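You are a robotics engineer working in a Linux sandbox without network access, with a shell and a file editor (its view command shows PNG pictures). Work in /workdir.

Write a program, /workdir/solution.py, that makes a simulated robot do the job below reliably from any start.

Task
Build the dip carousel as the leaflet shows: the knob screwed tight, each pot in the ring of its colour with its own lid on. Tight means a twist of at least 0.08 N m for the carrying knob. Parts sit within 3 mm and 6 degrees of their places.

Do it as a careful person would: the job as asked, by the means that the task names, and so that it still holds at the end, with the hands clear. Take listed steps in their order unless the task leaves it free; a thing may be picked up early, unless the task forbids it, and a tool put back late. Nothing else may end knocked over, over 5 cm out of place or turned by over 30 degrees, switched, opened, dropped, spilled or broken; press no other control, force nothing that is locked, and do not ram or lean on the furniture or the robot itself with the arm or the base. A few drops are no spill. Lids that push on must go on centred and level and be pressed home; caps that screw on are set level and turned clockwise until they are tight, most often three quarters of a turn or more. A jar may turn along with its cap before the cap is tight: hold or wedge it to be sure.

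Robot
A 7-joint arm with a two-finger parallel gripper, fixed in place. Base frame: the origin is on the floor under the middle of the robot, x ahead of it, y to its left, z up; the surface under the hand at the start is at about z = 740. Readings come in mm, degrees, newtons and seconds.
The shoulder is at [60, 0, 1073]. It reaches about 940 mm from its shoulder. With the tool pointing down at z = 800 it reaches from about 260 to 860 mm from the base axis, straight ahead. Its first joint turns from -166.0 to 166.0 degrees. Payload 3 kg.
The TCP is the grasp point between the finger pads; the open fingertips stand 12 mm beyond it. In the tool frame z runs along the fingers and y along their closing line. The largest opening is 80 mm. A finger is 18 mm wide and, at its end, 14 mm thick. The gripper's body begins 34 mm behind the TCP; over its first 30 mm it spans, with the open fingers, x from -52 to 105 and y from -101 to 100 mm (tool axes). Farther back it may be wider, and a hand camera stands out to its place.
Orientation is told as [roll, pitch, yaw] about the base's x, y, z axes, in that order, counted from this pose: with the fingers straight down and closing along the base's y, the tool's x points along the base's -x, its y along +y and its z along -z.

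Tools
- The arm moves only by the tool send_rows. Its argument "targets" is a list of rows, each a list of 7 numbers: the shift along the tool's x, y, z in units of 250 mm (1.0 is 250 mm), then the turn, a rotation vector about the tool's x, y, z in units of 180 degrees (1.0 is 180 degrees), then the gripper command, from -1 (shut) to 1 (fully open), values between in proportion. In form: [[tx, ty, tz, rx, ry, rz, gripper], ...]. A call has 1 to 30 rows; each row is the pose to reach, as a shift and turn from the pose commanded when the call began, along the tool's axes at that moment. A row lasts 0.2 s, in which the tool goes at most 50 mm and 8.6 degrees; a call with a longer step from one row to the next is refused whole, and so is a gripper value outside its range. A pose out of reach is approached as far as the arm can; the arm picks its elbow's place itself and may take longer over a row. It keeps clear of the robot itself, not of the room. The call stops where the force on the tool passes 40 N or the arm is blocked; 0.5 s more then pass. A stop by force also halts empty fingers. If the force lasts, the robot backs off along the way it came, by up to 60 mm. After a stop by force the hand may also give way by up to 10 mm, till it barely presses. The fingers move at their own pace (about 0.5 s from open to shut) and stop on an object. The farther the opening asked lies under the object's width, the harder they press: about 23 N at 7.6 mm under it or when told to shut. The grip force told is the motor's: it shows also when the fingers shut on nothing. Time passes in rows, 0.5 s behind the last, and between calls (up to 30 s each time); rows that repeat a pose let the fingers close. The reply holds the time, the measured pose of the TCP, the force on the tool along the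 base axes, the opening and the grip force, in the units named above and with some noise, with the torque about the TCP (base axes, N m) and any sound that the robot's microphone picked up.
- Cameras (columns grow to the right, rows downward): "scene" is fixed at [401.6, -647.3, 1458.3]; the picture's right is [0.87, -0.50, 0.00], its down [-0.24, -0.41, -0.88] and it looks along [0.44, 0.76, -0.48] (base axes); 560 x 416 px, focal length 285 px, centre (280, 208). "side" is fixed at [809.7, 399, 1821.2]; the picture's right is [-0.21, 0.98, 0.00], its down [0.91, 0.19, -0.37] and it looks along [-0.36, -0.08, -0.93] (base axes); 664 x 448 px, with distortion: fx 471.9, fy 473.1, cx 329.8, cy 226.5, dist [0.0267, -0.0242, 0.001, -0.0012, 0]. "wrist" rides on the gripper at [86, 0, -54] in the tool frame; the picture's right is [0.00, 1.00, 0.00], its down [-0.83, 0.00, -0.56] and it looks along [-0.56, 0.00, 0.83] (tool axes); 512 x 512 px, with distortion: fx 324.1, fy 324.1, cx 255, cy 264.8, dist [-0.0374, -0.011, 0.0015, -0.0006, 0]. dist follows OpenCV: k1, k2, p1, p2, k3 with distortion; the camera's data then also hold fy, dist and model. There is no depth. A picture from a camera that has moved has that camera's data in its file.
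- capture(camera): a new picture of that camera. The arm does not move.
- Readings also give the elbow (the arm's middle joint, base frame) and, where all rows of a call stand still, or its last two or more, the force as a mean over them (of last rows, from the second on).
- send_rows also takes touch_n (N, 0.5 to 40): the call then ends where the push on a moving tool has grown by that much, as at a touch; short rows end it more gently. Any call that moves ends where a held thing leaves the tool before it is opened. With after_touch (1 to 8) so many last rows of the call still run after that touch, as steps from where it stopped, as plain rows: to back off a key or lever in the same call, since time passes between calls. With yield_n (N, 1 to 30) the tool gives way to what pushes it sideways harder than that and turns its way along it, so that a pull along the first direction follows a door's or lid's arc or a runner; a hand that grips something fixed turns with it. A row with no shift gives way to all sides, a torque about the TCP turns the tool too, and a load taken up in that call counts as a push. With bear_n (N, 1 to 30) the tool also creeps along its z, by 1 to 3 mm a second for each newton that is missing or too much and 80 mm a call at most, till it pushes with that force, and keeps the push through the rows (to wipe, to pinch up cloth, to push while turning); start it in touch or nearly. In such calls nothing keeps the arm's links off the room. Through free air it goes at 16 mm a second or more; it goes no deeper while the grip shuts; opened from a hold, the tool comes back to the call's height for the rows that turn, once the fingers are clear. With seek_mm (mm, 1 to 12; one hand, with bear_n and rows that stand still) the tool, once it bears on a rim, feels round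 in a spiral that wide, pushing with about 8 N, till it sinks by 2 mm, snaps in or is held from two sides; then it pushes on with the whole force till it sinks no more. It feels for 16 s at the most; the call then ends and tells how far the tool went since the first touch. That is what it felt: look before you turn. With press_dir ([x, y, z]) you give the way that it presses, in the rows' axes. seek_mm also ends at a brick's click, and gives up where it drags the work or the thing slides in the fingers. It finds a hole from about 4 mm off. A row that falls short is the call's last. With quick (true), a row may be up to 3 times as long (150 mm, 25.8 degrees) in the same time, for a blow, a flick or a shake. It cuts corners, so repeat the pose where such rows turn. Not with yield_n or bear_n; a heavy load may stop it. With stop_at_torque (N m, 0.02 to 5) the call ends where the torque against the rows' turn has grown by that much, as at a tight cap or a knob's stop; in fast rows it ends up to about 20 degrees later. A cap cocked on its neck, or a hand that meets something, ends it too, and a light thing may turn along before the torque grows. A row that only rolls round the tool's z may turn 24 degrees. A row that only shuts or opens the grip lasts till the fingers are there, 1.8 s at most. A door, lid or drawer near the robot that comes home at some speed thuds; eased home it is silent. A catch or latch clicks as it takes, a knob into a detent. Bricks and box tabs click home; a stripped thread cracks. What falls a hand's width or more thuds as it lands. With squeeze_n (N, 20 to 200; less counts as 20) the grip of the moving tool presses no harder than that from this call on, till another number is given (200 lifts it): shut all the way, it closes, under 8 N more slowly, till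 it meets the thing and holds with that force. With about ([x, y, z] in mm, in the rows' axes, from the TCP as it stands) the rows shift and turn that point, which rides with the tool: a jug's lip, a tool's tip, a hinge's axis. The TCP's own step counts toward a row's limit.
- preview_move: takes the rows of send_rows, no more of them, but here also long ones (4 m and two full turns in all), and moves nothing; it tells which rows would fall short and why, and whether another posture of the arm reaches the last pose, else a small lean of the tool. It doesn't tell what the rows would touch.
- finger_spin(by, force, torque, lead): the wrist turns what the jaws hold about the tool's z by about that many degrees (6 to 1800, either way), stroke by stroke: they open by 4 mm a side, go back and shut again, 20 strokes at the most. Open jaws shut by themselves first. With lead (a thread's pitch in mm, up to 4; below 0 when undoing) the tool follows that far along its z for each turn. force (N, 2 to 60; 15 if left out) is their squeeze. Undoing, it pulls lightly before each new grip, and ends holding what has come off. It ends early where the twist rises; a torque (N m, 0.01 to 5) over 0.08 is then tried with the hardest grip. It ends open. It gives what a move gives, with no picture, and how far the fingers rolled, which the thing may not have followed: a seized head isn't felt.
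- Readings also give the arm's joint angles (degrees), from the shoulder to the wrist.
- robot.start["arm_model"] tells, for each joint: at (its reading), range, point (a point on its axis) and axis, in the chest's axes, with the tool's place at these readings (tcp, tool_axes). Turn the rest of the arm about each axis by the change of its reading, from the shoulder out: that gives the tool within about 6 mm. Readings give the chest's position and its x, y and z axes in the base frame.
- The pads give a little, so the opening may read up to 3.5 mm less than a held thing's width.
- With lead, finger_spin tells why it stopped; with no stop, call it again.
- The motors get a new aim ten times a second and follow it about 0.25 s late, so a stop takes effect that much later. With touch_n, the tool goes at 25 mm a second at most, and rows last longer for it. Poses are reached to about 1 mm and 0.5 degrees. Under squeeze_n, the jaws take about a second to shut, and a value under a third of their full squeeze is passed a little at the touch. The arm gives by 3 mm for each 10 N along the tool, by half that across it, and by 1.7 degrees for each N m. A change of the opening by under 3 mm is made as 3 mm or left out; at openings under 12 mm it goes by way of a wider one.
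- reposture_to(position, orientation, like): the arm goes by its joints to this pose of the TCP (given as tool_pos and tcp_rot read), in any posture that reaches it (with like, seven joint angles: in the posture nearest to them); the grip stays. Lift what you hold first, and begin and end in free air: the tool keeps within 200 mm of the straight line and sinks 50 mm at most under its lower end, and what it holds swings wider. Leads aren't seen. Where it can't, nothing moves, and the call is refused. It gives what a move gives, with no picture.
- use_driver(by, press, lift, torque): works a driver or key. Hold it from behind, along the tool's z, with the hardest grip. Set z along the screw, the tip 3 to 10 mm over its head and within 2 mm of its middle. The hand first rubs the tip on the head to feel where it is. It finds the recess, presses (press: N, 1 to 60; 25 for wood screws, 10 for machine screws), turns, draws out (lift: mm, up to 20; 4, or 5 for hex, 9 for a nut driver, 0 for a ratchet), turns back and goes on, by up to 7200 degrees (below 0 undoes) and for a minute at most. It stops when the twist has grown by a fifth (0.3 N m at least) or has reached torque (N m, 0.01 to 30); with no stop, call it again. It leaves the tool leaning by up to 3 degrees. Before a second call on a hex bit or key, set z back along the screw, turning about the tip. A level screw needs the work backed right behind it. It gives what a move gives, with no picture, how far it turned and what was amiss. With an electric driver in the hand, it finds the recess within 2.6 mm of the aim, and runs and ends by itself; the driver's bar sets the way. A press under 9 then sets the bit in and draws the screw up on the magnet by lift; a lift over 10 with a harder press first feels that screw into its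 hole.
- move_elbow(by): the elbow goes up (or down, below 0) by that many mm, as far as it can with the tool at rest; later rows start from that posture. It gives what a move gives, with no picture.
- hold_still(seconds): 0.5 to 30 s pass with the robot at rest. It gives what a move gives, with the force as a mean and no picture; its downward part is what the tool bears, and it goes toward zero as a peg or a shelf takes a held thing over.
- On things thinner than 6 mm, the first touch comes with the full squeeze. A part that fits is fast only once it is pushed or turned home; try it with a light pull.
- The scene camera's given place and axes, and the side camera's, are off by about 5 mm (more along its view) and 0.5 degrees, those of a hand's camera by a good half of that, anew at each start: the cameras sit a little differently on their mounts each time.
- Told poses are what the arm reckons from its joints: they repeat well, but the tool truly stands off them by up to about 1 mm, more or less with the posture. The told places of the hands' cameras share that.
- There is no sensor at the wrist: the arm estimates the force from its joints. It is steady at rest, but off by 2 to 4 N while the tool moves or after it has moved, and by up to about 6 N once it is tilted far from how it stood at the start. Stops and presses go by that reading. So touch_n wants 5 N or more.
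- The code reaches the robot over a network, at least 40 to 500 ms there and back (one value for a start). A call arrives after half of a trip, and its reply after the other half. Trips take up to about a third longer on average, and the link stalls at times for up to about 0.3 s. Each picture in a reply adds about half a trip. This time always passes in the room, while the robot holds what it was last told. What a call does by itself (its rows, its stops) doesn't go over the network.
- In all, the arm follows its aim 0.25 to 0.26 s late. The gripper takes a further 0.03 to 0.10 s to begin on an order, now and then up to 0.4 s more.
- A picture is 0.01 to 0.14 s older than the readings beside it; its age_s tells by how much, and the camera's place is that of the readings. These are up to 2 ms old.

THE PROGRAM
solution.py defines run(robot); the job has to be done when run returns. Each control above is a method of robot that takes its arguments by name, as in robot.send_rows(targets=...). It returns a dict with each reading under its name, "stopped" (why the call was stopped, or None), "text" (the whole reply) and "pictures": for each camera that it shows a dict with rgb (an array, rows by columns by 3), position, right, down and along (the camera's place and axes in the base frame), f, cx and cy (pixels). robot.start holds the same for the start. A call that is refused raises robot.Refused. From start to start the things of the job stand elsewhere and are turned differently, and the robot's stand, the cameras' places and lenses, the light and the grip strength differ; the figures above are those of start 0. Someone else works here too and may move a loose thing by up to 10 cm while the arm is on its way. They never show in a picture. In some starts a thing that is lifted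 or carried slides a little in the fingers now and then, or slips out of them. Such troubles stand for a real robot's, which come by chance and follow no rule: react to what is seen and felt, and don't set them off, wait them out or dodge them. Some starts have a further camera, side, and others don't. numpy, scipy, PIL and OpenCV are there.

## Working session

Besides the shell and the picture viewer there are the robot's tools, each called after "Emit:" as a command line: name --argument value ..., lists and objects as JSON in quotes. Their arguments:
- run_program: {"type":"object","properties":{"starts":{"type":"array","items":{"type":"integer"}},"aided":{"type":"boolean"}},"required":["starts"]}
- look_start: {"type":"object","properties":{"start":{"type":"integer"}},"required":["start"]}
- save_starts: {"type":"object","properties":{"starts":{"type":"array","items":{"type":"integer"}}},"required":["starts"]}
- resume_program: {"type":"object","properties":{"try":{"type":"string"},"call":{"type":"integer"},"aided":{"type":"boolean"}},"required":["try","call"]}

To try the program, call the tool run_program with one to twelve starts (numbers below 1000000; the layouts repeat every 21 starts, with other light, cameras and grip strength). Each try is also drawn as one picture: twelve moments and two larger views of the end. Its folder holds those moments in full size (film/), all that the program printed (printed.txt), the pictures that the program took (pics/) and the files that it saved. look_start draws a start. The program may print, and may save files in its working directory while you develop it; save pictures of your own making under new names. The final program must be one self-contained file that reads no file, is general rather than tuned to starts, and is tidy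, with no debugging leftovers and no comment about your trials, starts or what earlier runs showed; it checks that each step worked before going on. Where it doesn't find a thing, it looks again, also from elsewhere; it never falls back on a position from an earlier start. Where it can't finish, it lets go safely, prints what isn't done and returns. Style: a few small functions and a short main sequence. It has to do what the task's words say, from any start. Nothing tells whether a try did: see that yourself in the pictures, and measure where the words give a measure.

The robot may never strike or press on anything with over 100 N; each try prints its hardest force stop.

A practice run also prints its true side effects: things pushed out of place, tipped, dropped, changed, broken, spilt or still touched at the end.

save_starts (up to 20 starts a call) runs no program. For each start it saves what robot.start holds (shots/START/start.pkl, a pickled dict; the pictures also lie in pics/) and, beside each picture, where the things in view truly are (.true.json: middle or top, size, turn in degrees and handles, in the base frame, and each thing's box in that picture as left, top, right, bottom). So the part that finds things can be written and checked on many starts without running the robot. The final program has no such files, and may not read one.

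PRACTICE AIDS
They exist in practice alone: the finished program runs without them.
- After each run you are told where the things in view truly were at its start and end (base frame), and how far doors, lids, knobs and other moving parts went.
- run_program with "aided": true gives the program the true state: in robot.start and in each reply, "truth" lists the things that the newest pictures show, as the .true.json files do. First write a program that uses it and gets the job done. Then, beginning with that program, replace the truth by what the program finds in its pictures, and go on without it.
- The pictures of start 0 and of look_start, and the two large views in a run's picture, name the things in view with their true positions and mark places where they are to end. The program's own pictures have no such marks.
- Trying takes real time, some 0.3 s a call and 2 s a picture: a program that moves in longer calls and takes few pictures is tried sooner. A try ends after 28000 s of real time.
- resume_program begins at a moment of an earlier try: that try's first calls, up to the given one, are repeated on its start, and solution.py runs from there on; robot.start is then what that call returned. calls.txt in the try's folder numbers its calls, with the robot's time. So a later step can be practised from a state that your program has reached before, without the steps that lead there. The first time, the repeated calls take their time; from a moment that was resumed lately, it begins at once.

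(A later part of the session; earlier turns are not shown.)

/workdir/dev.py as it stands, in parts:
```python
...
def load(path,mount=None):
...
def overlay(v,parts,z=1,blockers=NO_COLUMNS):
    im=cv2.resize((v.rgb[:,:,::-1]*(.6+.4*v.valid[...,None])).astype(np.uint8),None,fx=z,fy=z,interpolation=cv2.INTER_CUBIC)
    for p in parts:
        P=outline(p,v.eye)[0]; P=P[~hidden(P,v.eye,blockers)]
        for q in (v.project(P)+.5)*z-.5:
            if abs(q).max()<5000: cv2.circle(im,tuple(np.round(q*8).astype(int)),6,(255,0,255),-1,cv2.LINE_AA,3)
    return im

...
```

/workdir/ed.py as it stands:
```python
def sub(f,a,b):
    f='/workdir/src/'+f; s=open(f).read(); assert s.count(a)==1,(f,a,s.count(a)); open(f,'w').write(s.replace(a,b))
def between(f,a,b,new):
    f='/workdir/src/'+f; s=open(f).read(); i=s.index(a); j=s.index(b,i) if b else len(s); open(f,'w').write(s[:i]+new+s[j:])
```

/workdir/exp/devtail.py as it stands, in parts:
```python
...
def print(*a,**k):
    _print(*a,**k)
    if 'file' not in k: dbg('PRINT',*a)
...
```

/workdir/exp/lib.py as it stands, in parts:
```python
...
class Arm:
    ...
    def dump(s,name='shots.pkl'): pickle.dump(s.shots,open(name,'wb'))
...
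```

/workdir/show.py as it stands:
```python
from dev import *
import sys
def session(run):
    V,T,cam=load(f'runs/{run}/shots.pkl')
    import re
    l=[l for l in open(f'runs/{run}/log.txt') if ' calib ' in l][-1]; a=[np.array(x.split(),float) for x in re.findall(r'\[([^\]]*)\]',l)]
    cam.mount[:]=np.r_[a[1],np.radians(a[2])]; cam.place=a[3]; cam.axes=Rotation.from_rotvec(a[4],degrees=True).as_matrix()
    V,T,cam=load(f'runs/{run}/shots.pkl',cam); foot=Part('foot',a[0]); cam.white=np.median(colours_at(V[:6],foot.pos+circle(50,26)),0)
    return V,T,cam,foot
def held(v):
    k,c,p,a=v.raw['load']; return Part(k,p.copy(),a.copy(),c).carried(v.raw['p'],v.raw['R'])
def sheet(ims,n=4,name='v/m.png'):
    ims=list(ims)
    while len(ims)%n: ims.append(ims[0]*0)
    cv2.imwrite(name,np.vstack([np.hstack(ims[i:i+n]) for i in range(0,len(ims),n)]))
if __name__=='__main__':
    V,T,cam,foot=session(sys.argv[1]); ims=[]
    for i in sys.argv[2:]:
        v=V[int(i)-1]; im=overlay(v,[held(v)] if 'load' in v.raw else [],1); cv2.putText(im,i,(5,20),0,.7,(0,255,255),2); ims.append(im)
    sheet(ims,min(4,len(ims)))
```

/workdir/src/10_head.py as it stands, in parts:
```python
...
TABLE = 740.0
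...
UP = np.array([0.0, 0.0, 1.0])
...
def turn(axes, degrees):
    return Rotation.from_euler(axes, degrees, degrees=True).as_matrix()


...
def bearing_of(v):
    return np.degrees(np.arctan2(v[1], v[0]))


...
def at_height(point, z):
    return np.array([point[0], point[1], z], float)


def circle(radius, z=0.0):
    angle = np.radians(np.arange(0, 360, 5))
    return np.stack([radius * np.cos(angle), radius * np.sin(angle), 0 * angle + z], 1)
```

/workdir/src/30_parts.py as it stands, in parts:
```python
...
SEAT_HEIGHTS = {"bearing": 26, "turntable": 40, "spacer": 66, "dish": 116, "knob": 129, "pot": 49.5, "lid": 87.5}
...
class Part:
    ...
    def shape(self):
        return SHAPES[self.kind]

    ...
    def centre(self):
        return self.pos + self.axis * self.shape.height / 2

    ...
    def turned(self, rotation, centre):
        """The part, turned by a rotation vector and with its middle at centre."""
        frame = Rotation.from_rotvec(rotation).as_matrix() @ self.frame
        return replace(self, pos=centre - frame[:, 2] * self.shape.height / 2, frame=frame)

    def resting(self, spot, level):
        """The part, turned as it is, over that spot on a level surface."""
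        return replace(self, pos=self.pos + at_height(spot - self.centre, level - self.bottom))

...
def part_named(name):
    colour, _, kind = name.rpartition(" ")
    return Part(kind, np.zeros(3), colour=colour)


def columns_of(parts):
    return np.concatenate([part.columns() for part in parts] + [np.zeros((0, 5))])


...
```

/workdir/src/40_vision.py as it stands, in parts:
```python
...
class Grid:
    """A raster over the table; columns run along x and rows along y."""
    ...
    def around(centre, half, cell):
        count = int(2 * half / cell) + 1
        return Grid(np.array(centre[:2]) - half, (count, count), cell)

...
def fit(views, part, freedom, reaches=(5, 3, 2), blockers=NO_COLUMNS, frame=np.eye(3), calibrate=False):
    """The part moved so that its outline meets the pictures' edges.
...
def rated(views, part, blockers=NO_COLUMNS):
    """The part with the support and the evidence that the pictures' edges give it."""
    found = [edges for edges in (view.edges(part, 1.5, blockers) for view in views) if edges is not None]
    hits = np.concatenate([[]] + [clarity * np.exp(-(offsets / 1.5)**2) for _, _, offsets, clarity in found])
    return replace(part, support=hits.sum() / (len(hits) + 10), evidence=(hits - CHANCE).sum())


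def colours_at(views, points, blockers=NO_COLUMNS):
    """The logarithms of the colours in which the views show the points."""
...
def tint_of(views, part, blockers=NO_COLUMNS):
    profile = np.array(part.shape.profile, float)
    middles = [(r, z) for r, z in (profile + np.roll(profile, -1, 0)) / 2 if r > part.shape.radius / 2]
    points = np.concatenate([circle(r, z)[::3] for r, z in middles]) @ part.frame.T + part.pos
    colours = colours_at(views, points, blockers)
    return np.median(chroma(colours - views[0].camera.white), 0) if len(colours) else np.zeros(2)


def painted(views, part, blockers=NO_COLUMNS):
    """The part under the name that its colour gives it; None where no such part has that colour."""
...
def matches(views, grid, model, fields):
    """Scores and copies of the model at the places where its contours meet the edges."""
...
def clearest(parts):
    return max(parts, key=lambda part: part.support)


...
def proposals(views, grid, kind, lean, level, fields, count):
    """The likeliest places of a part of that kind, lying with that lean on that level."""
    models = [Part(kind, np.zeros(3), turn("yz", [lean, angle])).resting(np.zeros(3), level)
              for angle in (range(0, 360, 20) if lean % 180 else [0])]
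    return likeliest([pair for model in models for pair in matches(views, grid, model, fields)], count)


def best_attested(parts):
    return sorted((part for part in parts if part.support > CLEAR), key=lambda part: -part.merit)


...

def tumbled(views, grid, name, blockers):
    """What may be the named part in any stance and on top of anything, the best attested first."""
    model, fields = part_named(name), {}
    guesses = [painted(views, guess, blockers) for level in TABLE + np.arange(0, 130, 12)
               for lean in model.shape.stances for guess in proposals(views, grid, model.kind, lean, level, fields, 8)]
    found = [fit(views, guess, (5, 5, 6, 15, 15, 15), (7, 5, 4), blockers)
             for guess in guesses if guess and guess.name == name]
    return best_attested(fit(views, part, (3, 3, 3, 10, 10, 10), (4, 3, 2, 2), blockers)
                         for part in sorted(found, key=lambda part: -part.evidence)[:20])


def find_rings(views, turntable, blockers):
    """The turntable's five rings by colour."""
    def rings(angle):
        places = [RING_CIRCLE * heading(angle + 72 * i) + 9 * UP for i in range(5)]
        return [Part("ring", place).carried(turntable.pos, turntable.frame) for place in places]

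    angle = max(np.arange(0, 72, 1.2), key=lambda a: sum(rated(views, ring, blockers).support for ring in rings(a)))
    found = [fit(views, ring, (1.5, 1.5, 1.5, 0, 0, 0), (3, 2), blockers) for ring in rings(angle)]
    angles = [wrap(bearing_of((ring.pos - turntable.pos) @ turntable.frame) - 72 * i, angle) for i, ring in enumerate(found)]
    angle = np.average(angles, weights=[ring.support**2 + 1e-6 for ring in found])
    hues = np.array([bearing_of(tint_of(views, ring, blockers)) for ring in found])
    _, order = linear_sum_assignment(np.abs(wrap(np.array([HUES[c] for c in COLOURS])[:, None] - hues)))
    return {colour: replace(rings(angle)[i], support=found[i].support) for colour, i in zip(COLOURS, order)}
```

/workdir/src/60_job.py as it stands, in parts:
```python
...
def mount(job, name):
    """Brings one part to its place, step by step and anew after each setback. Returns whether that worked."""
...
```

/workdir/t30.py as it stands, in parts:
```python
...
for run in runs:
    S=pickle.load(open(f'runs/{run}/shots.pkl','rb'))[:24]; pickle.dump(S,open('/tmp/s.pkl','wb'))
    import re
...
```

```bash
cd /workdir && grep -n -A16 "DROP knob" runs/024_start83/log.txt | cut -c1-260; echo; grep -n -A22 "DROP turntable" runs/024_start79/log.txt | cut -c1-220;  grep -n -A14 "DROP spacer" runs/024_start79/log.txt | cut -c1-220; echo; grep -A200 "DROP spacer" runs/024_start84/log.txt | grep -v "state\|rings\|inspect" | cut -c1-220 | head -40
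```

```text
89:#369 p136 t817 DROP knob [-31.95 139.14 76.53]
90-#369 p136 t817 PRINT test drop knob
91-#369 p136 t817    state [569.40 438.60 816.40] 37.10 [27.40 44.00 16.30 93.40 -19.60 49.50 -27.70] T[617, 415, 755] y-55 t77
92-#376 p138 t832 rings -85.83 [0.68 0.74 0.70 0.75 0.76]
93-#376 p138 t832 inspect knob 0.09 [0.26 -0.20 -4.33] 1.95 T[617, 415, 755] y-55 t77
94-#413 p156 t888 survey yellow lid:0.71*362 yellow pot:0.66*352 blue pot:0.58*281 red lid:0.66*271 purple pot:0.55*251 blue lid:0.60*171 green pot:0.48*166 red pot:0.53*159 purple lid:0.57*147 green lid:0.56*141 missing {'knob'}
95-#420 p159 t920 PRINT the knob was not found
96-#420 p159 t920    state [622.20 352.30 936.40] 80.00 [7.60 31.10 25.80 99.00 -3.90 53.40 -92.50] T[617, 415, 755] y-55 t77
97-#425 p161 t937 rings -85.86 [0.69 0.74 0.68 0.75 0.75]
98-#425 p161 t937 inspect knob 0.09 [-0.10 -0.10 -6.25] 1.17 T[617, 415, 755] y-55 t77
99-#462 p179 t992 survey yellow lid:0.71*332 red lid:0.69*282 yellow pot:0.66*269 blue pot:0.57*267 green pot:0.51*221 purple pot:0.54*220 blue lid:0.62*209 purple lid:0.56*150 green lid:0.54*137 red pot:0.51*124 knob:0.39*47/90 missing set()
100-#470 p182 t1024 PRINT the knob was not found
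101-#470 p182 t1024    state [708.60 263.00 1022.80] 80.00 [9.20 31.40 13.60 81.90 2.80 69.20 -101.60] T[617, 415, 755] y-55 t77
102-#475 p184 t1040 rings -85.90 [0.69 0.75 0.70 0.75 0.76]
103-#475 p184 t1040 inspect knob 0.10 [-0.16 -0.25 -3.72] 1.95 T[617, 415, 755] y-55 t77
104-#512 p202 t1097 survey yellow lid:0.75*329 yellow pot:0.66*308 red lid:0.65*251 purple pot:0.57*250 blue pot:0.55*217 green pot:0.52*201 purple lid:0.60*193 green lid:0.57*183 blue lid:0.59*148 red pot:0.50*114 knob:0.38*36/90 missing set()
105-#519 p205 t1128 PRINT the knob was not found

28:#139 p52 t326 DROP turntable [16.26 141.47 87.80]
29-#139 p52 t326 PRINT test drop turntable
30-#139 p52 t326    state [716.30 431.10 841.50] 36.40 [41.80 56.60 -4.40 69.60 -39.60 50.90 -80.40] T[708, 465, 784] y130 t18
31-#147 p54 t343 inspect turntable 0.07 [0.70 -0.05 1.82] 1.08 T[708, 466, 784] y130 t18
32-#157 p58 t362 unwind [27.80 -30.00 -50.80 138.10 -23.40 69.10 19.70] [432.10 -194.90 1100.10]
33-#158 p58 t365 unwound [-26.50 -18.10 -1.10 133.70 -0.30 64.40 -44.70] [458.60 -208.90 1100.40]
34-#186 p72 t412 survey yellow pot:0.65*365 yellow lid:0.72*354 dish:0.59*274 red pot:0.58*270 red lid:0.64*245 blue pot:0.57*233 purple lid:0.57*230 green pot:0.63*230 purple pot:0.56*226 blue lid:0.58*152 green lid:0.5
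35-#194 p75 t447    found turntable [707.38 466.57 782.61] lean 11.10 sup 0.41 ev 116.94 False T[708, 466, 784] y130 t18
36-#194 p75 t447 costs turntable 14.30 False
37-#194 p75 t447 pick turntable yaw-az -54.05 tilt -5 r 796.75
38-#195 p75 t454 unwind [-0.20 61.20 46.70 41.20 -29.50 88.00 -90.30] [768.60 263.10 1100.30]
39-#196 p75 t457 unwound [20.40 -18.00 -0.10 133.70 0.10 64.40 -45.10] [482.10 156.60 1099.90]
40-#199 p76 t465 confirm turntable 0.29 [0.60 -0.22 0.00] [-0.02 0.35 -1.39]
41-#199 p76 t465 PRINT the turntable is not where it was
42-#199 p76 t465    state [705.70 466.90 853.20] 44.00 [36.20 61.60 1.00 54.50 -5.80 61.00 57.30] T[708, 466, 784] y130 t18
43-#205 p78 t480 inspect turntable 0.07 [0.34 0.02 1.79] 0.58 T[708, 466, 784] y130 t18
44-#242 p96 t545 survey yellow pot:0.62*370 yellow lid:0.70*283 dish:0.58*266 red pot:0.59*259 purple pot:0.59*257 red lid:0.61*257 blue pot:0.59*248 green pot:0.61*218 purple lid:0.59*208 green lid:0.55*155 blue lid:0.5
45-#243 p96 t560 unwind [16.80 4.90 59.10 114.20 -3.30 88.20 2.80] [186.30 452.10 1099.80]
46-#244 p96 t563 unwound [72.50 -18.20 1.90 133.90 0.40 64.20 -45.40] [180.90 433.30 1100.30]
47-#250 p98 t580 unwind [73.70 40.60 -45.20 96.40 37.80 48.10 -21.90] [631.60 412.00 1100.10]
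48-#251 p98 t582 unwound [36.00 -18.20 -0.20 133.90 0.00 64.10 -44.70] [424.90 263.20 1100.20]
49-#254 p99 t590 PRINT the turntable was not found
50-#254 p99 t590    state [644.80 538.00 935.40] 80.10 [46.70 60.70 -3.80 43.80 -7.00 76.30 95.30] T[708, 466, 784] y130 t18
86:#441 p174 t1064 DROP spacer [37.66 61.27 99.90]
87-#441 p174 t1064 PRINT test drop spacer
88-#441 p174 t1064    state [737.40 350.80 857.20] 32.50 [5.00 49.10 25.90 88.90 -32.30 28.50 12.60] T[758, 389, 765] y-109 t1
89-#447 p175 t1075 unwind [-24.70 47.20 52.60 86.20 -28.70 64.20 -78.30] [731.00 200.80 1099.80]
90-#448 p175 t1078 unwound [16.20 -18.20 0.50 133.80 0.20 64.20 -44.80] [491.00 129.20 1100.50]
91-#451 p176 t1085 rings 133.05 [0.75 0.82 0.75 0.80 0.80]
92-#451 p176 t1085 inspect spacer 0.17 [-0.47 -0.63 -2.31] 1.78 T[758, 389, 765] y-109 t1
93-#488 p194 t1152 survey yellow pot:0.65*368 yellow lid:0.71*330 dish:0.60*285 red lid:0.64*259 red pot:0.62*249 blue pot:0.56*242 purple pot:0.57*237 purple lid:0.60*218 green lid:0.57*187 green pot:0.62*156 blue lid:0
94-#495 p197 t1189    found spacer [758.61 388.54 765.17] lean 1.08 sup 0.68 ev 96.06 False T[758, 389, 765] y-109 t1
95-#495 p197 t1189 costs spacer inf False
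96-#495 p197 t1189 PRINT there is no room to take the spacer
97-#495 p197 t1189    state [706.30 465.70 936.50] 80.10 [50.70 65.40 -32.00 40.70 19.20 78.60 88.10] T[758, 389, 765] y-109 t1
98-#501 p199 t1209 rings 133.08 [0.77 0.82 0.75 0.80 0.80]
99-#501 p199 t1209 inspect spacer 0.17 [-0.44 -0.55 -2.10] 1.11 T[758, 389, 765] y-109 t1
100-#538 p217 t1275 survey yellow pot:0.63*344 yellow lid:0.65*277 dish:0.58*258 red pot:0.57*249 blue pot:0.57*233 red lid:0.62*228 purple pot:0.56*222 green pot:0.61*219 purple lid:0.55*206 blue lid:0.60*165 green lid:

#216 p80 t468 DROP spacer [-36.86 59.80 100.60]
#216 p80 t468 PRINT test drop spacer
#260 p100 t537 survey dish:0.65*443 yellow pot:0.69*364 yellow lid:0.69*314 green pot:0.60*308 blue lid:0.64*306 purple pot:0.58*228 red lid:0.64*227 red pot:0.59*214 purple lid:0.60*206 knob:0.49*151/90 blue pot:0.53*15
#268 p103 t571 PRINT the spacer was not found
#310 p123 t642 survey dish:0.63*459 yellow lid:0.73*365 yellow pot:0.66*311 red pot:0.63*303 blue lid:0.62*270 red lid:0.70*270 green pot:0.57*245 purple lid:0.60*204 green lid:0.59*180 blue pot:0.58*167 purple pot:0.56*
#317 p126 t676 PRINT the spacer was not found
#359 p146 t746 survey dish:0.65*368 yellow lid:0.68*345 yellow pot:0.70*341 red pot:0.64*339 green pot:0.58*254 blue pot:0.61*242 blue lid:0.65*242 purple lid:0.62*212 red lid:0.64*205 purple pot:0.55*201 green lid:0.59*
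#366 p149 t782 PRINT the spacer was not found
#408 p169 t853 survey dish:0.64*420 yellow pot:0.69*365 yellow lid:0.72*349 green pot:0.61*311 blue lid:0.62*286 red lid:0.66*244 purple pot:0.58*230 red pot:0.60*226 purple lid:0.61*220 blue pot:0.56*171 green lid:0.59*
#415 p172 t889 PRINT the spacer was not found
#457 p192 t961 survey dish:0.63*462 yellow lid:0.74*371 yellow pot:0.70*353 red pot:0.62*296 blue lid:0.61*262 green pot:0.57*243 red lid:0.66*234 purple lid:0.62*219 purple pot:0.58*174 blue pot:0.57*160 green lid:0.56*
#464 p195 t995 PRINT the spacer was not found
#481 p202 t1030 unwind [15.10 26.90 -48.70 91.50 18.80 81.00 -12.10] [623.60 -259.30 1100.10]
#482 p202 t1033 unwound [-23.50 -18.10 -1.10 133.80 -0.50 64.30 -44.80] [469.10 -187.70 1100.00]
#508 p215 t1068 survey dish:0.65*360 yellow lid:0.68*335 red pot:0.63*334 yellow pot:0.69*331 green pot:0.57*245 blue lid:0.64*235 purple lid:0.64*233 blue pot:0.59*230 purple pot:0.57*229 red lid:0.64*201 green lid:0.57
#509 p215 t1081 unwind [25.30 4.10 45.90 114.00 -2.20 88.20 2.30] [219.40 442.30 1100.10]
#510 p215 t1084 unwound [68.10 -18.20 1.90 133.90 0.80 64.20 -45.70] [212.50 423.20 1099.90]
#517 p218 t1103 PRINT the spacer was not found
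#534 p225 t1139 unwind [22.30 26.30 -47.60 91.80 18.10 80.70 -11.80] [653.50 -178.80 1100.40]
#535 p225 t1141 unwound [-16.40 -18.20 -0.30 133.90 -0.10 64.20 -45.00] [490.90 -129.60 1100.30]
#561 p238 t1176 survey dish:0.65*453 yellow pot:0.68*345 yellow lid:0.71*337 green pot:0.60*305 blue lid:0.63*298 red lid:0.65*231 purple lid:0.62*228 purple pot:0.57*220 red pot:0.59*218 blue pot:0.56*170 green lid:0.58
#562 p238 t1190 unwind [30.40 3.90 48.80 114.20 -2.30 88.10 2.00] [156.00 459.30 1100.90]
#563 p238 t1192 unwound [76.20 -18.00 1.90 133.70 0.70 64.30 -45.70] [151.90 440.80 1099.80]
#570 p241 t1210 PRINT the spacer was not found
#605 p257 t1270 unwind [16.80 4.40 -51.70 114.10 2.80 88.10 -2.60] [451.00 -260.30 1099.70]
#606 p257 t1273 unwound [-32.10 -18.10 -1.40 133.80 -0.40 64.40 -44.50] [434.60 -249.20 1099.90]
#614 p261 t1284 survey dish:0.63*460 yellow lid:0.74*374 yellow pot:0.70*357 red pot:0.63*306 blue lid:0.60*246 red lid:0.67*245 green pot:0.57*242 purple lid:0.62*217 green lid:0.59*180 purple pot:0.58*179 blue pot:0.58
#615 p261 t1298 unwind [29.70 4.40 57.80 114.40 -3.00 88.00 2.70] [90.10 468.80 1100.80]
#616 p261 t1301 unwound [85.20 -18.00 1.10 133.60 0.20 64.60 -45.10] [88.50 449.10 1100.10]
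#623 p264 t1321 PRINT the spacer was not found
#636 p269 t1351 unwind [55.30 -27.60 -47.00 138.40 -20.70 67.80 17.30] [479.10 31.30 1100.40]
#637 p269 t1353 unwound [4.90 -18.20 -0.50 133.80 -0.30 64.30 -44.80] [508.40 33.40 1100.00]
#667 p284 t1394 survey yellow lid:0.70*364 dish:0.65*360 red pot:0.65*352 yellow pot:0.68*317 green pot:0.57*246 blue pot:0.60*236 blue lid:0.62*222 purple lid:0.62*213 purple pot:0.55*205 red lid:0.64*201 green lid:0.58
#674 p287 t1426 PRINT the spacer was not found
#716 p307 t1496 survey dish:0.65*448 yellow pot:0.67*341 yellow lid:0.72*341 blue lid:0.62*286 green pot:0.59*284 red lid:0.65*233 red pot:0.60*231 purple lid:0.60*211 purple pot:0.56*211 blue pot:0.55*159 green lid:0.58
#723 p310 t1527    found spacer [504.52 376.93 751.50] lean 89.99 sup 0.56 ev 67.96 False T[504, 377, 752] y49 t90
#723 p310 t1527    found spacer [504.52 376.93 751.50] lean 90.01 sup 0.56 ev 67.96 False T[504, 377, 752] y49 t90
#723 p310 t1527 costs spacer inf False
#723 p310 t1527 PRINT there is no room to take the spacer
#765 p330 t1599 survey dish:0.61*438 yellow lid:0.75*380 yellow pot:0.70*358 red pot:0.63*310 red lid:0.70*267 green pot:0.58*252 blue lid:0.60*249 purple lid:0.64*234 green lid:0.61*198 blue pot:0.59*174 purple pot:0.57
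```

```bash
cd /workdir && cat > sh2.py <<'E'
from show import *
def part_session(run,idx):
    import re
    S=pickle.load(open(f'runs/{run}/shots.pkl','rb')); pickle.dump([S[i-1] for i in [1,2,3,4,5,6,*idx]],open('/tmp/s.pkl','wb'))
    l=[l for l in open(f'runs/{run}/log.txt') if ' calib ' in l][-1]; a=[np.array(x.split(),float) for x in re.findall(r'\[([^\]]*)\]',l)]
    V,T,cam=load('/tmp/s.pkl'); cam.mount[:]=np.r_[a[1],np.radians(a[2])]; cam.place=a[3]; cam.axes=Rotation.from_rotvec(a[4],degrees=True).as_matrix()
    V,T,cam=load('/tmp/s.pkl',cam); foot=Part('foot',a[0]); cam.white=np.median(colours_at(V[:6],foot.pos+circle(50,26)),0)
    return V[6:],T,cam,foot
if __name__=='__main__':
    ims=[]
    for spec in sys.argv[1:]:
        run,idx=spec.split(':'); idx=list(map(int,idx.split(',')))
        for i,v in zip(idx,part_session(run,idx)[0]):
            im=overlay(v,[]); cv2.putText(im,f'{run} {i}',(5,20),0,.7,(0,255,255),2); ims.append(im)
    sheet(ims,4)
E
python sh2.py 024_start83:157,158,159,181 024_start84:101,102,103,309 024_start79:73,74,76,196
```

```text
(no output)
```

View /workdir/v/m.png

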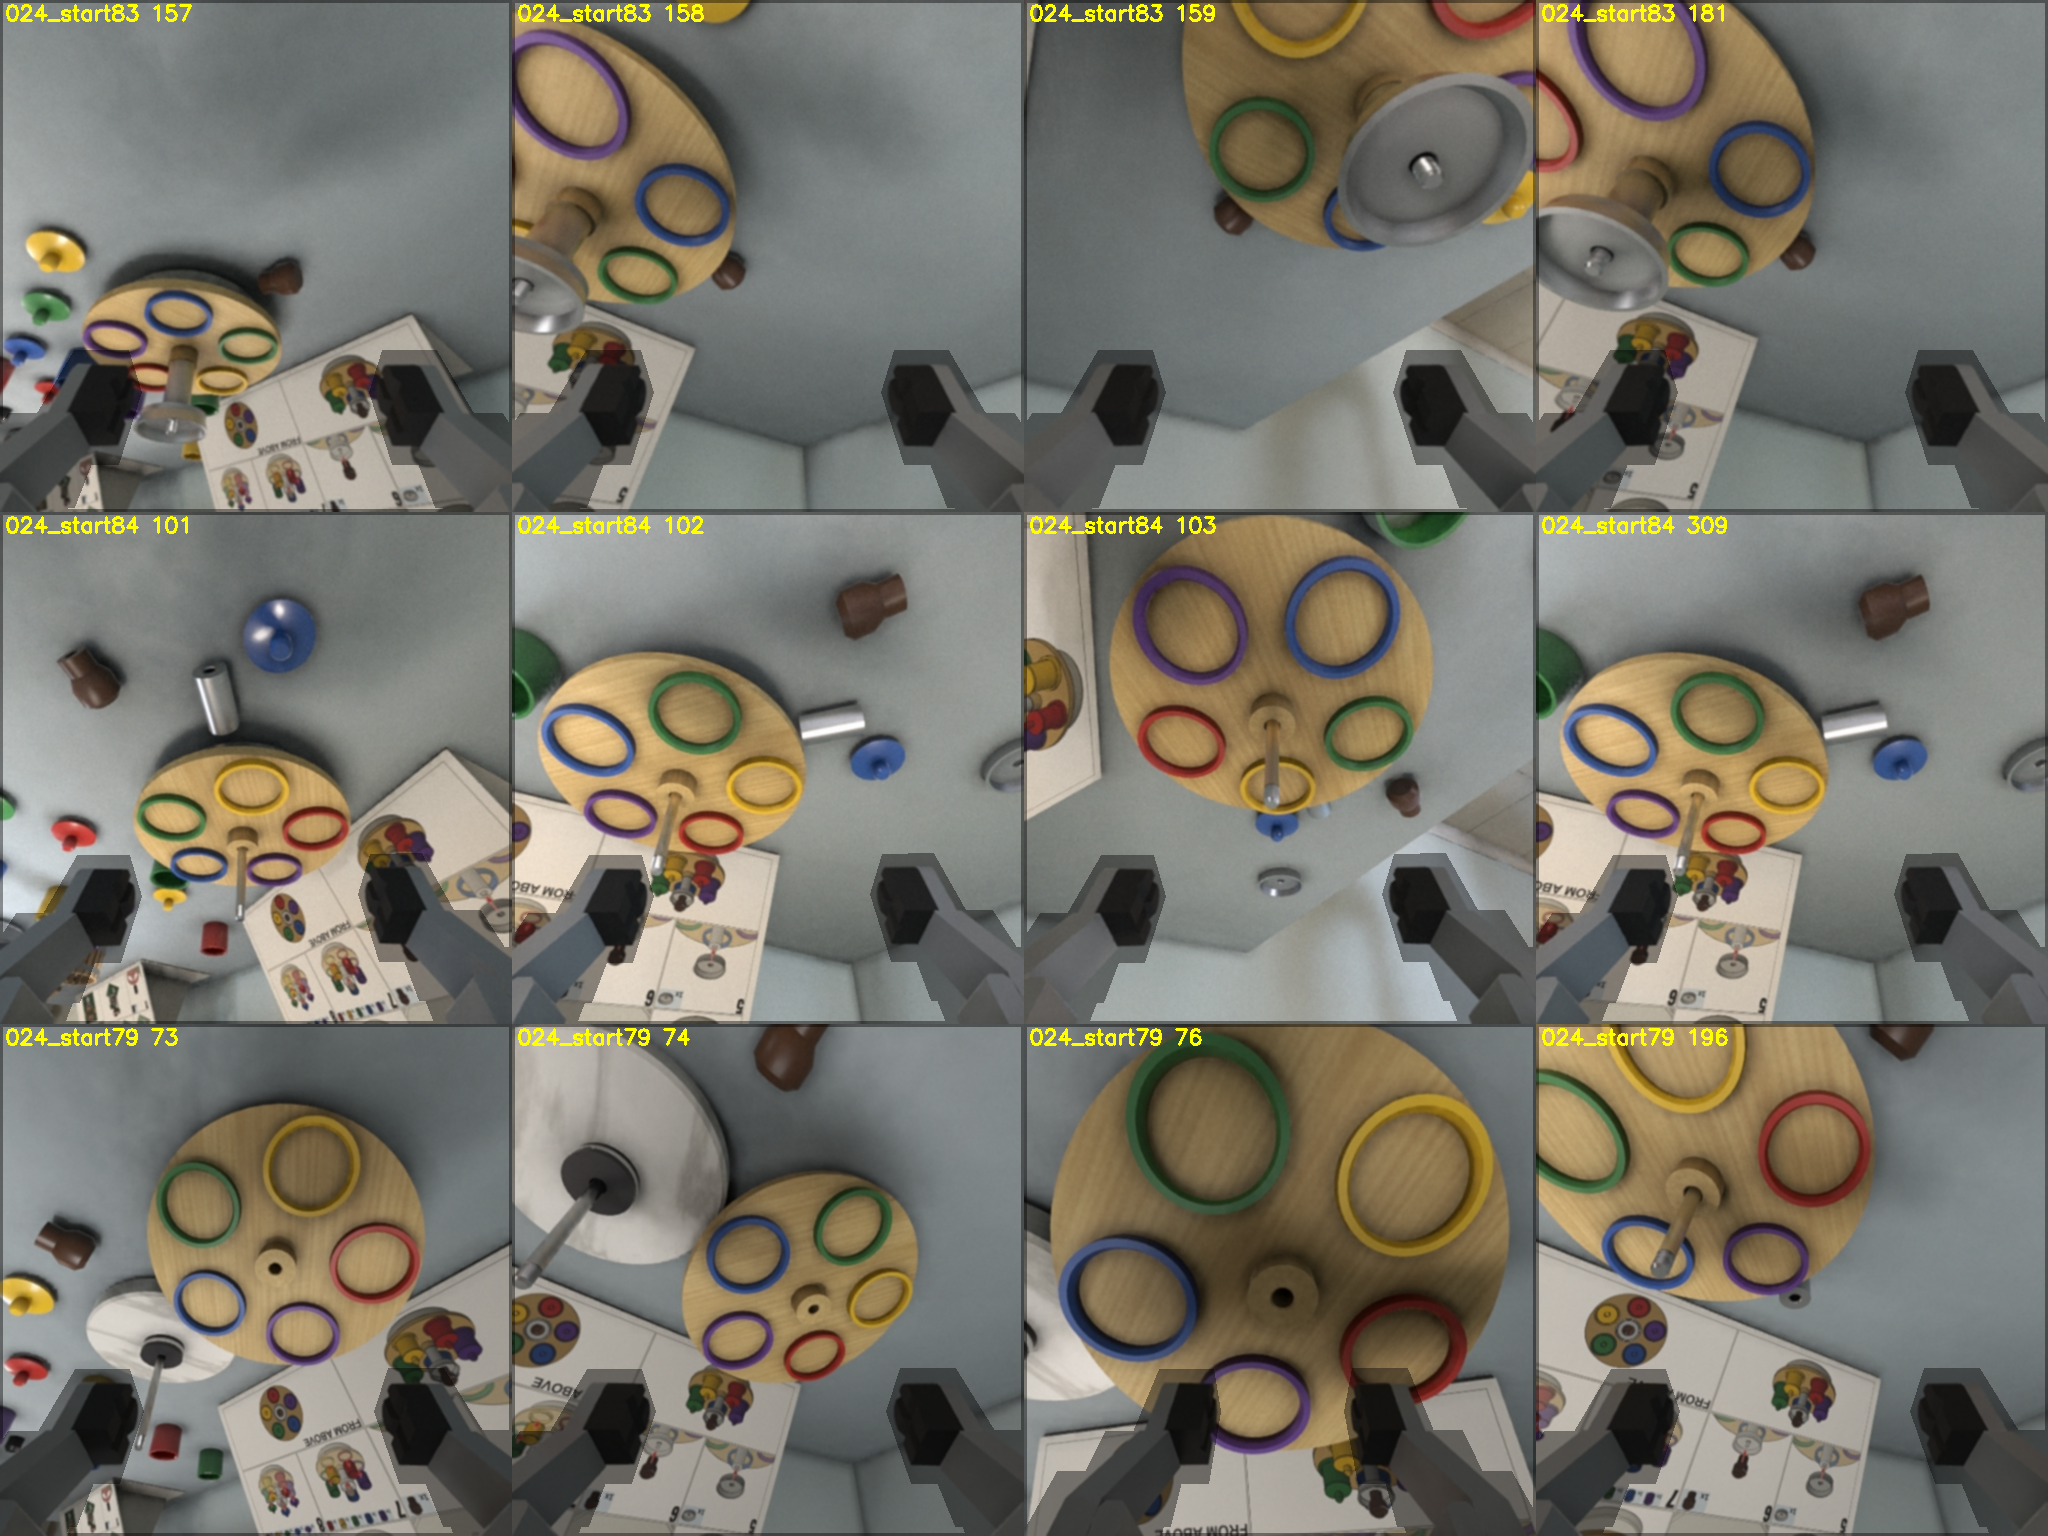

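```bash
cd /workdir && grep -h -B3 -A3 "left the tool" runs/01[6-9]*/log.txt runs/02[0-2]*/log.txt | grep -v "PRINT\|rings\|inspect" | cut -c1-200 | head -70; grep -l "left the tool" runs/*/log.txt | tr '\n' ' '; ls -d runs/01[6-9]* runs/02[0-2]* | wc -l
```

```text
#31 p14 t64 pick bearing yaw-az 19.24 tilt -15 r 822.64
#33 p15 t70 confirm bearing 0.68 [-0.85 1.07 0.00] [-0.01 0.88 0.11]
#36 p15 t76 grip 43.20 [0.71 -0.68 -0.66] q [58.80 72.40 2.50 53.10 4.70 40.40 -23.90] [40.95 -24.91]
#38 p15 t80 STOP send_rows stopped in row 6: the held thing left the tool; the commanded pose is now the measured one [477.40 693.60 907.70] 0.00
#38 p15 t80 SOUND heard: thud
#38 p15 t80    state [477.40 693.60 907.70] 0.00 T[463, 721, 747] y87 t0
#59 p24 t110 survey bearing:0.77 turntable:0.74 spacer:0.62 dish:0.58 knob:0.46/90 red pot:0.59 yellow pot:0.64 green pot:0.55 blue pot:0.52 purple pot:0.58 red lid:0.61 yellow lid:0.67 green lid:0.56
#59 p24 t110 costs bearing 14.67 6.11
--
#256 p58 t706 pick green pot yaw-az 43.92 tilt 0 r 676.76
#258 p59 t710 confirm green pot 0.61 [-0.03 0.67 0.00] [-0.42 1.28 0.00]
#261 p59 t716 grip 47.90 [0.52 0.22 0.10] q [59.10 45.90 -3.40 95.20 3.60 38.90 -46.00] [38.90 -43.88]
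#262 p59 t717 STOP send_rows stopped in row 3: the held thing left the tool; the commanded pose is now the measured one [437.60 561.40 839.90] 0.00
#262 p59 t717    state [437.60 561.40 839.90] 0.00 T[430, 558, 762] y173 t0
#283 p68 t747 survey green pot:0.54 blue pot:0.52 purple pot:0.59 red lid:0.61 yellow lid:0.71 green lid:0.51 blue lid:0.61 purple lid:0.62 missing set()
#283 p68 t747 costs green pot 63.19 0.02
--
#214 p90 t428 pick turntable yaw-az 45.47 tilt 0 r 739.59
#217 p91 t437 confirm turntable 0.42 [0.35 0.15 0.00] [0.34 -0.22 0.46]
#220 p91 t443 grip 29.70 [0.15 -0.17 0.23] q [46.50 57.80 -15.60 74.40 17.30 50.10 -56.60] [48.74 -47.94]
#222 p91 t447 STOP send_rows stopped in row 11: the held thing left the tool; the commanded pose is now the measured one [649.10 289.80 916.80] 0.00
#222 p91 t447    state [649.10 289.80 916.80] 0.00 T[696, 482, 815] y-61 t36
#229 p93 t460    foot [-0.79 -5.66 0.00] 0.61 0.12
--
#90 p31 t228 pick spacer yaw-az 25.98 tilt 5 r 348.97
#93 p32 t238 confirm spacer 0.49 [0.14 0.91 0.00] [0.18 -0.61 0.00]
#96 p32 t244 grip 25.30 [0.32 0.01 0.20] q [62.00 12.30 8.80 159.70 -18.50 13.60 -11.30] [12.40 -17.03]
#97 p32 t245 STOP send_rows stopped in row 3: the held thing left the tool; the commanded pose is now the measured one [155.80 336.20 842.30] 0.00
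#97 p32 t245    state [155.80 336.20 842.30] 0.00 [58.70 -1.70 15.70 162.50 -4.30 23.50 -21.50] T[157, 338, 765] y-43 t0
--
#65 p27 t136 pick turntable yaw-az 33.76 tilt -20 r 831.24
#68 p28 t146 confirm turntable 0.38 [-1.23 1.41 0.00] [0.20 0.83 0.00]
#71 p28 t153 grip 29.20 [-0.20 -0.13 0.17] q [23.20 74.80 21.70 51.90 -11.30 40.10 -35.80] [40.38 -46.75]
#72 p28 t154 STOP send_rows stopped in row 3: the held thing left the tool; the commanded pose is now the measured one [729.00 492.70 825.60] 0.00
#72 p28 t154    state [729.00 492.70 825.60] 0.00 [21.70 66.90 22.50 57.90 -10.80 42.10 -34.70] T[730, 492, 753] y147 t0
#116 p48 t223 survey yellow lid:0.73 blue lid:0.73 turntable:0.72 spacer:0.71 purple lid:0.67 green lid:0.67 dish:0.66 red pot:0.66 red lid:0.64 blue pot:0.63 yellow pot:0.61 purple pot:0.61 green pot
--
#50 p23 t91 pick bearing yaw-az 37.49 tilt 5 r 366.14
#53 p24 t125 confirm bearing 0.73 [-0.12 -0.41 0.00] [0.13 -0.24 0.00]
#56 p24 t131 grip 42.50 [-0.23 -0.16 -0.38] q [38.10 19.90 -11.40 156.40 10.00 8.30 -42.70] [9.19 -20.98]
#57 p24 t133 STOP send_rows stopped in row 4: the held thing left the tool; the commanded pose is now the measured one [397.30 139.70 814.10] 0.00
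#57 p24 t133    state [397.30 139.70 814.10] 0.00 [45.90 6.70 -21.80 159.40 -1.40 18.40 -34.60] T[384, 143, 763] y-63 t83
#94 p40 t200 unwind [39.10 4.50 -53.60 114.30 2.70 88.00 -2.60] [517.20 -108.20 1099.70]
runs/016_start42/log.txt runs/018_start45/log.txt runs/020_start65/log.txt runs/020_start68/log.txt runs/021_start65/log.txt 32
```

```bash
cd /workdir && cat > t33.py <<'E'
from sh2 import *
def case(run,idx,name,true,seated,first=range(7,24)):
    W,T,cam,foot=part_session(run,[*first,*idx]); V=W[-len(idx):]; F=W[:-len(idx)]
    known=[foot]+[Part(k,at_height(foot.pos,TABLE+SEAT_HEIGHTS[k])) for k in seated]
    B=columns_of(known)
    t=time.time(); seen=tumbled(V,Grid.around(np.array(true)+[20,20,0],130+part_named(name).shape.radius,2.0),name,B); print('t',time.time()-t)
    for p in seen[:4]: print(' seen',p.centre.round(1),round(p.lean),round(p.support,2),round(p.merit),'first',round(rated(F,p).support,2),round(rated(F,p).merit))
    best=[]
    for lean in (77,90):
      for a in range(0,360,20):
        g=replace(part_named(name),frame=turn('yz',[lean,a])).resting(np.array(true),TABLE)
        best.append(fit(V,g,(5,5,3,10,10,15),(7,5,3,2),B))
    p=clearest(best); print(' true fit',p.centre.round(1),round(p.lean),round(bearing_of(p.axis)),round(p.support,2),round(p.merit),'tint',tint_of(V,p,B),painted(V,p,B) is not None,[round(rated([v],p,B).support,2) for v in V])
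    return [overlay(v,[p],1,B) for v in V]
if __name__=='__main__':
    ims=case('024_start84',[101,102,103],'spacer',[504,377,752],['bearing','turntable'])
    ims+=case('024_start83',[157,158,159],'knob',[617,415,755],['bearing','turntable','spacer','dish'])
    sheet(ims,3)
E
python t33.py
```

```text
t 5.458437442779541
 seen [508.9 374.  750.4] 91 0.33 7 first 0.04 -5
 seen [508.9 374.  750.4] 89 0.33 7 first 0.04 -5
 true fit [504.1 376.4 752.2] 89 -41 0.55 35 tint [-0.0713129  -0.04702985] True [np.float64(0.53), np.float64(0.52), np.float64(0.29)]
t 5.547850847244263
 true fit [616.4 414.7 754.5] 78 76 0.41 23 tint [0.22095609 0.07609903] True [np.float64(0.4), np.float64(0.39), np.float64(0.37)]
```

```bash
cd /workdir && cat > t34.py <<'E'
from sh2 import *
def case(run,idx,name,true,seated):
    V,T,cam,foot=part_session(run,idx); true=np.array(true)
    known=[foot]+[Part(k,at_height(foot.pos,TABLE+SEAT_HEIGHTS[k])) for k in seated]
    B=columns_of(known); grid=Grid.around(true+[20,20,0],130+part_named(name).shape.radius,2.0)
    models=[Part(name,np.zeros(3),turn("yz",[90,a])).resting(np.zeros(3),TABLE) for a in range(0,360,20)]
    F={}
    M=sorted([p for m in models for p in matches(V,grid,m,F)],key=lambda p:-p[0])
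    for i,(s,p) in enumerate(M[:60]):
        d=np.linalg.norm((p.centre-true)[:2])
        if i<10 or d<8: print(i,round(s,2),p.centre.round(),round(bearing_of(p.axis)),'<<<' if d<8 else '')
    f=list(F.values())[0]; return cv2.resize((np.linalg.norm(f,axis=2)*255).clip(0,255).astype(np.uint8),(600,600))
ims=[case('024_start84',[101,102,103],'spacer',[504,377,752],['bearing','turntable']),case('024_start83',[157,158,159],'knob',[617,415,755],['bearing','turntable','spacer','dish'])]
sheet(ims,2)
E
python t34.py
```

```text
0 0.37 [509. 372. 753.] -40 <<<
1 0.37 [509. 372. 753.] 140 <<<
2 0.36 [419. 330. 753.] -40 
3 0.36 [419. 330. 753.] 140 
4 0.28 [517. 442. 753.] -80 
5 0.28 [421. 330. 753.] -20 
6 0.28 [511. 440. 753.] 40 
7 0.28 [421. 330. 753.] 160 
8 0.28 [517. 442. 753.] 100 
9 0.28 [511. 440. 753.] -140 
0 0.34 [621. 423. 756.] 160 
1 0.31 [613. 421. 756.] 20 <<<
2 0.29 [771. 357. 756.] -80 
3 0.29 [621. 425. 756.] 180 
4 0.28 [621. 427. 756.] -20 
5 0.27 [611. 423. 756.] 40 
6 0.26 [621. 427. 756.] 0 
7 0.26 [623. 419. 756.] 140 <<<
8 0.26 [613. 423. 756.] 180 
9 0.26 [619. 421. 756.] 100 <<<
13 0.24 [619. 417. 756.] 80 <<<
14 0.24 [615. 419. 756.] 60 <<<
30 0.2 [621. 421. 756.] 120 <<<
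31 0.19 [619. 421. 756.] -40 <<<
```

View /workdir/v/m.png

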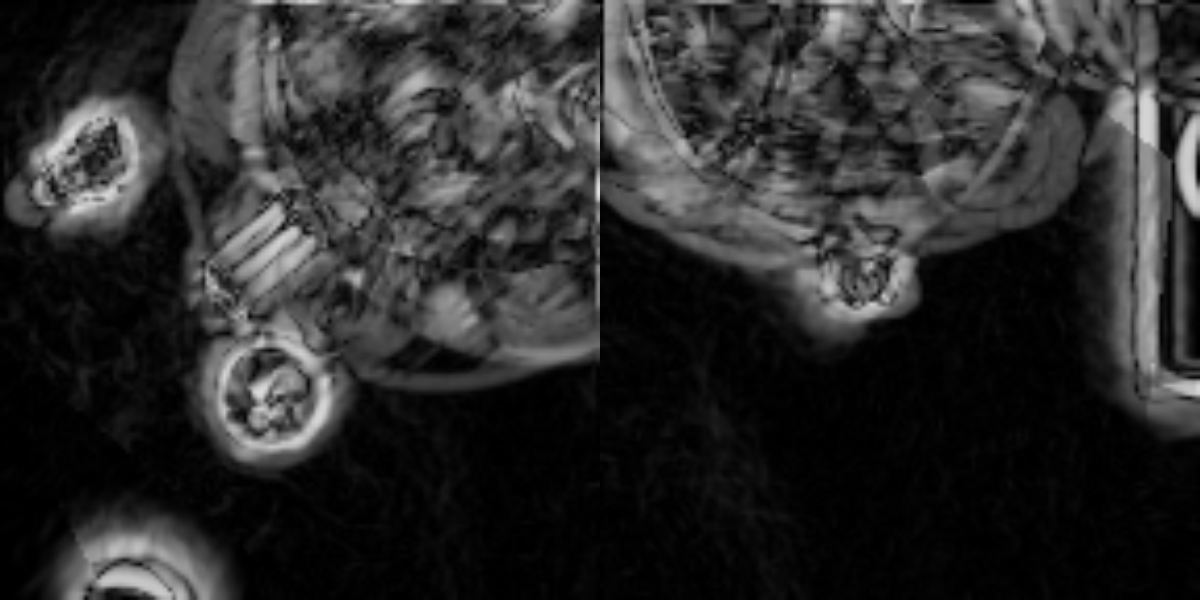

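```bash
cd /workdir && cp -r src src_ctx5_a && cat > /tmp/e.py <<'E'
from ed import *
between('40_vision.py','def tumbled(','def find_rings','''def tumbled(views, grid, name, blockers):
    """What may be the named part in any stance and on top of anything, the best attested first."""
    def fitted(guesses, count):
        rough = [fit(views, guess, (5, 5, 6, 15, 15, 15), (7, 5, 4), blockers) for guess in guesses
                 if getattr(painted(views, guess, blockers), "name", None) == name]
        return [fit(views, part, (3, 3, 3, 10, 10, 10), (4, 3, 2, 2), blockers)
                for part in sorted(rough, key=lambda part: -part.evidence)[:count]]

    model, fields, places = part_named(name), {}, []
    found = fitted([replace(guess, colour=model.colour) for level in TABLE + np.arange(0, 130, 12)
                    for lean in model.shape.stances
                    for guess in proposals(views, grid, model.kind, lean, level, fields, 8)], 20)
    for part in sorted(found, key=lambda part: -part.evidence):
        if len(places) < 3 and 20 < part.lean < 160 and all(np.linalg.norm(part.centre - place) > 20 for place in places):
            places.append(part.centre)
            found += fitted([part.turned(np.radians(angle) * UP, part.centre + shift * part.axis)
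                             for angle, shift in product(range(0, 360, 30), (-6, 0, 6))], 4)
    return best_attested(found)


''')
E
python /tmp/e.py; python t33.py
```

```text
t 5.549359083175659
 seen [504.2 376.4 752.1] 90 0.54 35 first 0.04 -5
 seen [504.2 376.4 752.1] 90 0.54 35 first 0.04 -5
 seen [504.2 376.4 752.2] 91 0.54 35 first 0.04 -5
 seen [504.2 376.4 752.2] 90 0.54 35 first 0.04 -5
 true fit [504.1 376.4 752.2] 89 -41 0.55 35 tint [-0.0713129  -0.04702985] True [np.float64(0.53), np.float64(0.52), np.float64(0.29)]
t 7.2816362380981445
 seen [612.2 418.3 758.3] 115 0.31 9 first 0.07 -11
 seen [616.7 414.5 756.3] 103 0.31 9 first 0.07 -11
 true fit [616.4 414.7 754.5] 78 76 0.41 23 tint [0.22095609 0.07609903] True [np.float64(0.4), np.float64(0.39), np.float64(0.37)]
```

```bash
cd /workdir && cat > /tmp/e.py <<'E'
from ed import *
sub('40_vision.py','''            found += fitted([part.turned(np.radians(angle) * UP, part.centre + shift * part.axis)
                             for angle, shift in product(range(0, 360, 30), (-6, 0, 6))], 4)
''','''            lying = replace(part, frame=turn("yz", [part.stance, bearing_of(part.axis)]))
            found += fitted([lying.turned(np.radians(angle) * UP, part.centre + shift * lying.axis)
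                             for angle, shift in product(range(0, 360, 30), (-6, 0, 6))], 4)
''')
E
python /tmp/e.py; python t33.py
```

```text
t 6.726171016693115
 seen [504.2 376.4 752.2] 90 0.55 35 first 0.04 -5
 seen [504.2 376.4 752.2] 90 0.55 35 first 0.04 -5
 seen [504.2 376.4 752.1] 90 0.55 35 first 0.04 -5
 seen [504.2 376.4 752.1] 90 0.55 35 first 0.04 -5
 true fit [504.1 376.4 752.2] 89 -41 0.55 35 tint [-0.0713129  -0.04702985] True [np.float64(0.53), np.float64(0.52), np.float64(0.29)]
t 6.711654186248779
 seen [612.2 418.3 758.3] 115 0.31 10 first 0.07 -11
 seen [616.6 414.5 756.3] 103 0.31 9 first 0.07 -11
 true fit [616.4 414.7 754.5] 78 76 0.41 23 tint [0.22095609 0.07609903] True [np.float64(0.4), np.float64(0.39), np.float64(0.37)]
```

```bash
cd /workdir && cat > t35.py <<'E'
from sh2 import *
V,T,cam,foot=part_session('024_start83',[157,158,159]); name='knob'
known=[foot]+[Part(k,at_height(foot.pos,TABLE+SEAT_HEIGHTS[k])) for k in ['bearing','turntable','spacer','dish']]; B=columns_of(known)
for c in ([616.6,414.5,756.3],[612.2,418.3,758.3]):
  for a in range(0,360,30):
    g=Part('knob',np.zeros(3),turn('yz',[90,a])); g=g.turned(np.zeros(3),np.array(c))
    p=fit(V,g,(5,5,6,15,15,15),(7,5,4),B); q=fit(V,p,(3,3,3,10,10,10),(4,3,2,2),B)
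    print(a,painted(V,g,B) is not None,p.centre.round(),round(p.lean),round(bearing_of(p.axis)),round(p.support,2),round(p.evidence),'|',q.centre.round(),round(q.lean),round(bearing_of(q.axis)),round(q.support,2),round(q.evidence))
E
python t35.py
```

```text
0 True [616. 415. 755.] 92 5 0.17 -12 | [616. 416. 755.] 93 6 0.18 -9
30 True [613. 418. 757.] 108 32 0.29 23 | [612. 418. 758.] 114 30 0.3 29
60 True [616. 415. 755.] 90 64 0.32 31 | [616. 415. 754.] 86 68 0.36 42
90 True [617. 414. 755.] 85 87 0.33 34 | [617. 414. 755.] 84 88 0.33 34
120 True [620. 415. 756.] 91 114 0.26 14 | [620. 415. 756.] 92 113 0.27 15
150 True [620. 415. 756.] 84 147 0.23 5 | [619. 415. 756.] 84 147 0.23 5
180 True [617. 414. 759.] 86 179 0.19 -8 | [617. 414. 759.] 85 177 0.2 -5
210 True [614. 417. 757.] 84 -150 0.17 -11 | [614. 417. 756.] 84 -149 0.17 -11
240 True [617. 415. 754.] 96 -115 0.2 -2 | [617. 415. 755.] 97 -110 0.24 7
270 True [615. 415. 754.] 97 -91 0.24 7 | [615. 415. 754.] 99 -91 0.24 8
300 True [618. 415. 756.] 85 -62 0.17 -13 | [617. 415. 756.] 84 -62 0.17 -10
330 True [617. 414. 758.] 91 -32 0.17 -14 | [617. 414. 758.] 91 -32 0.16 -15
0 True [611. 420. 756.] 96 4 0.23 7 | [611. 420. 757.] 97 4 0.24 8
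30 True [612. 419. 757.] 108 25 0.28 22 | [612. 419. 758.] 112 25 0.31 31
60 True [616. 416. 754.] 91 57 0.3 26 | [615. 415. 755.] 95 58 0.3 24
90 True [615. 416. 754.] 84 90 0.25 11 | [616. 416. 752.] 81 92 0.28 20
120 True [614. 419. 761.] 90 120 0.16 -15 | [615. 420. 762.] 92 122 0.18 -10
150 True [615. 420. 761.] 92 144 0.19 -6 | [616. 420. 762.] 91 143 0.2 -6
180 True [614. 416. 761.] 102 177 0.18 -12 | [615. 415. 762.] 105 175 0.21 0
210 True [613. 417. 758.] 83 -144 0.17 -12 | [613. 417. 758.] 81 -143 0.18 -8
240 True [613. 419. 754.] 89 -121 0.22 2 | [613. 419. 752.] 87 -121 0.24 7
270 True [614. 416. 755.] 83 -91 0.21 0 | [614. 416. 754.] 83 -88 0.22 1
300 True [615. 417. 758.] 86 -67 0.14 -21 | [615. 418. 758.] 87 -68 0.14 -22
330 True [612. 424. 756.] 98 -21 0.26 14 | [612. 424. 756.] 100 -21 0.26 14
```

```bash
cd /workdir && cat > /tmp/e.py <<'E'
from ed import *
between('40_vision.py','    for part in sorted(found, key=lambda part: -part.evidence):\n        if len(places)','    return best_attested(found)','''    for _ in range(5):   # a part on its side is easily fitted the wrong way round
        fresh = [part for part in found
                 if 20 < part.lean < 160 and all(np.linalg.norm(part.centre - place) > 4 for place in places)]
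        for part in sorted(fresh, key=lambda part: -part.evidence)[:1]:
            places.append(part.centre)
            lying = replace(part, frame=turn("yz", [part.stance, bearing_of(part.axis)]))
            found += fitted([lying.turned(np.radians(angle) * UP, part.centre + shift * part.axis)
                             for angle, shift in product(range(0, 360, 30), (-6, 0, 6))], 4)
''')
sub('40_vision.py','(4, 3, 2, 2), blockers)\n                for part in sorted(rough','(4, 3, 3, 2, 2, 2), blockers)\n                for part in sorted(rough')
E
python /tmp/e.py; python t33.py
```

```text
t 8.350799322128296
 seen [504.2 376.4 752.2] 90 0.55 35 first 0.04 -5
 seen [504.2 376.4 752.2] 90 0.55 35 first 0.04 -5
 seen [504.2 376.4 752.1] 90 0.54 35 first 0.04 -5
 seen [504.2 376.4 752.1] 90 0.54 35 first 0.04 -5
 true fit [504.1 376.4 752.2] 89 -41 0.55 35 tint [-0.0713129  -0.04702985] True [np.float64(0.53), np.float64(0.52), np.float64(0.29)]
t 10.985917806625366
 seen [616.4 414.7 754.5] 78 0.41 23 first 0.06 -10
 seen [616.4 414.7 754.5] 78 0.41 23 first 0.06 -10
 seen [616.4 414.8 754.4] 81 0.4 21 first 0.06 -10
 seen [612.6 418.1 758.4] 116 0.31 10 first 0.07 -11
 true fit [616.4 414.7 754.5] 78 76 0.41 23 tint [0.22095609 0.07609903] True [np.float64(0.4), np.float64(0.39), np.float64(0.37)]
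```

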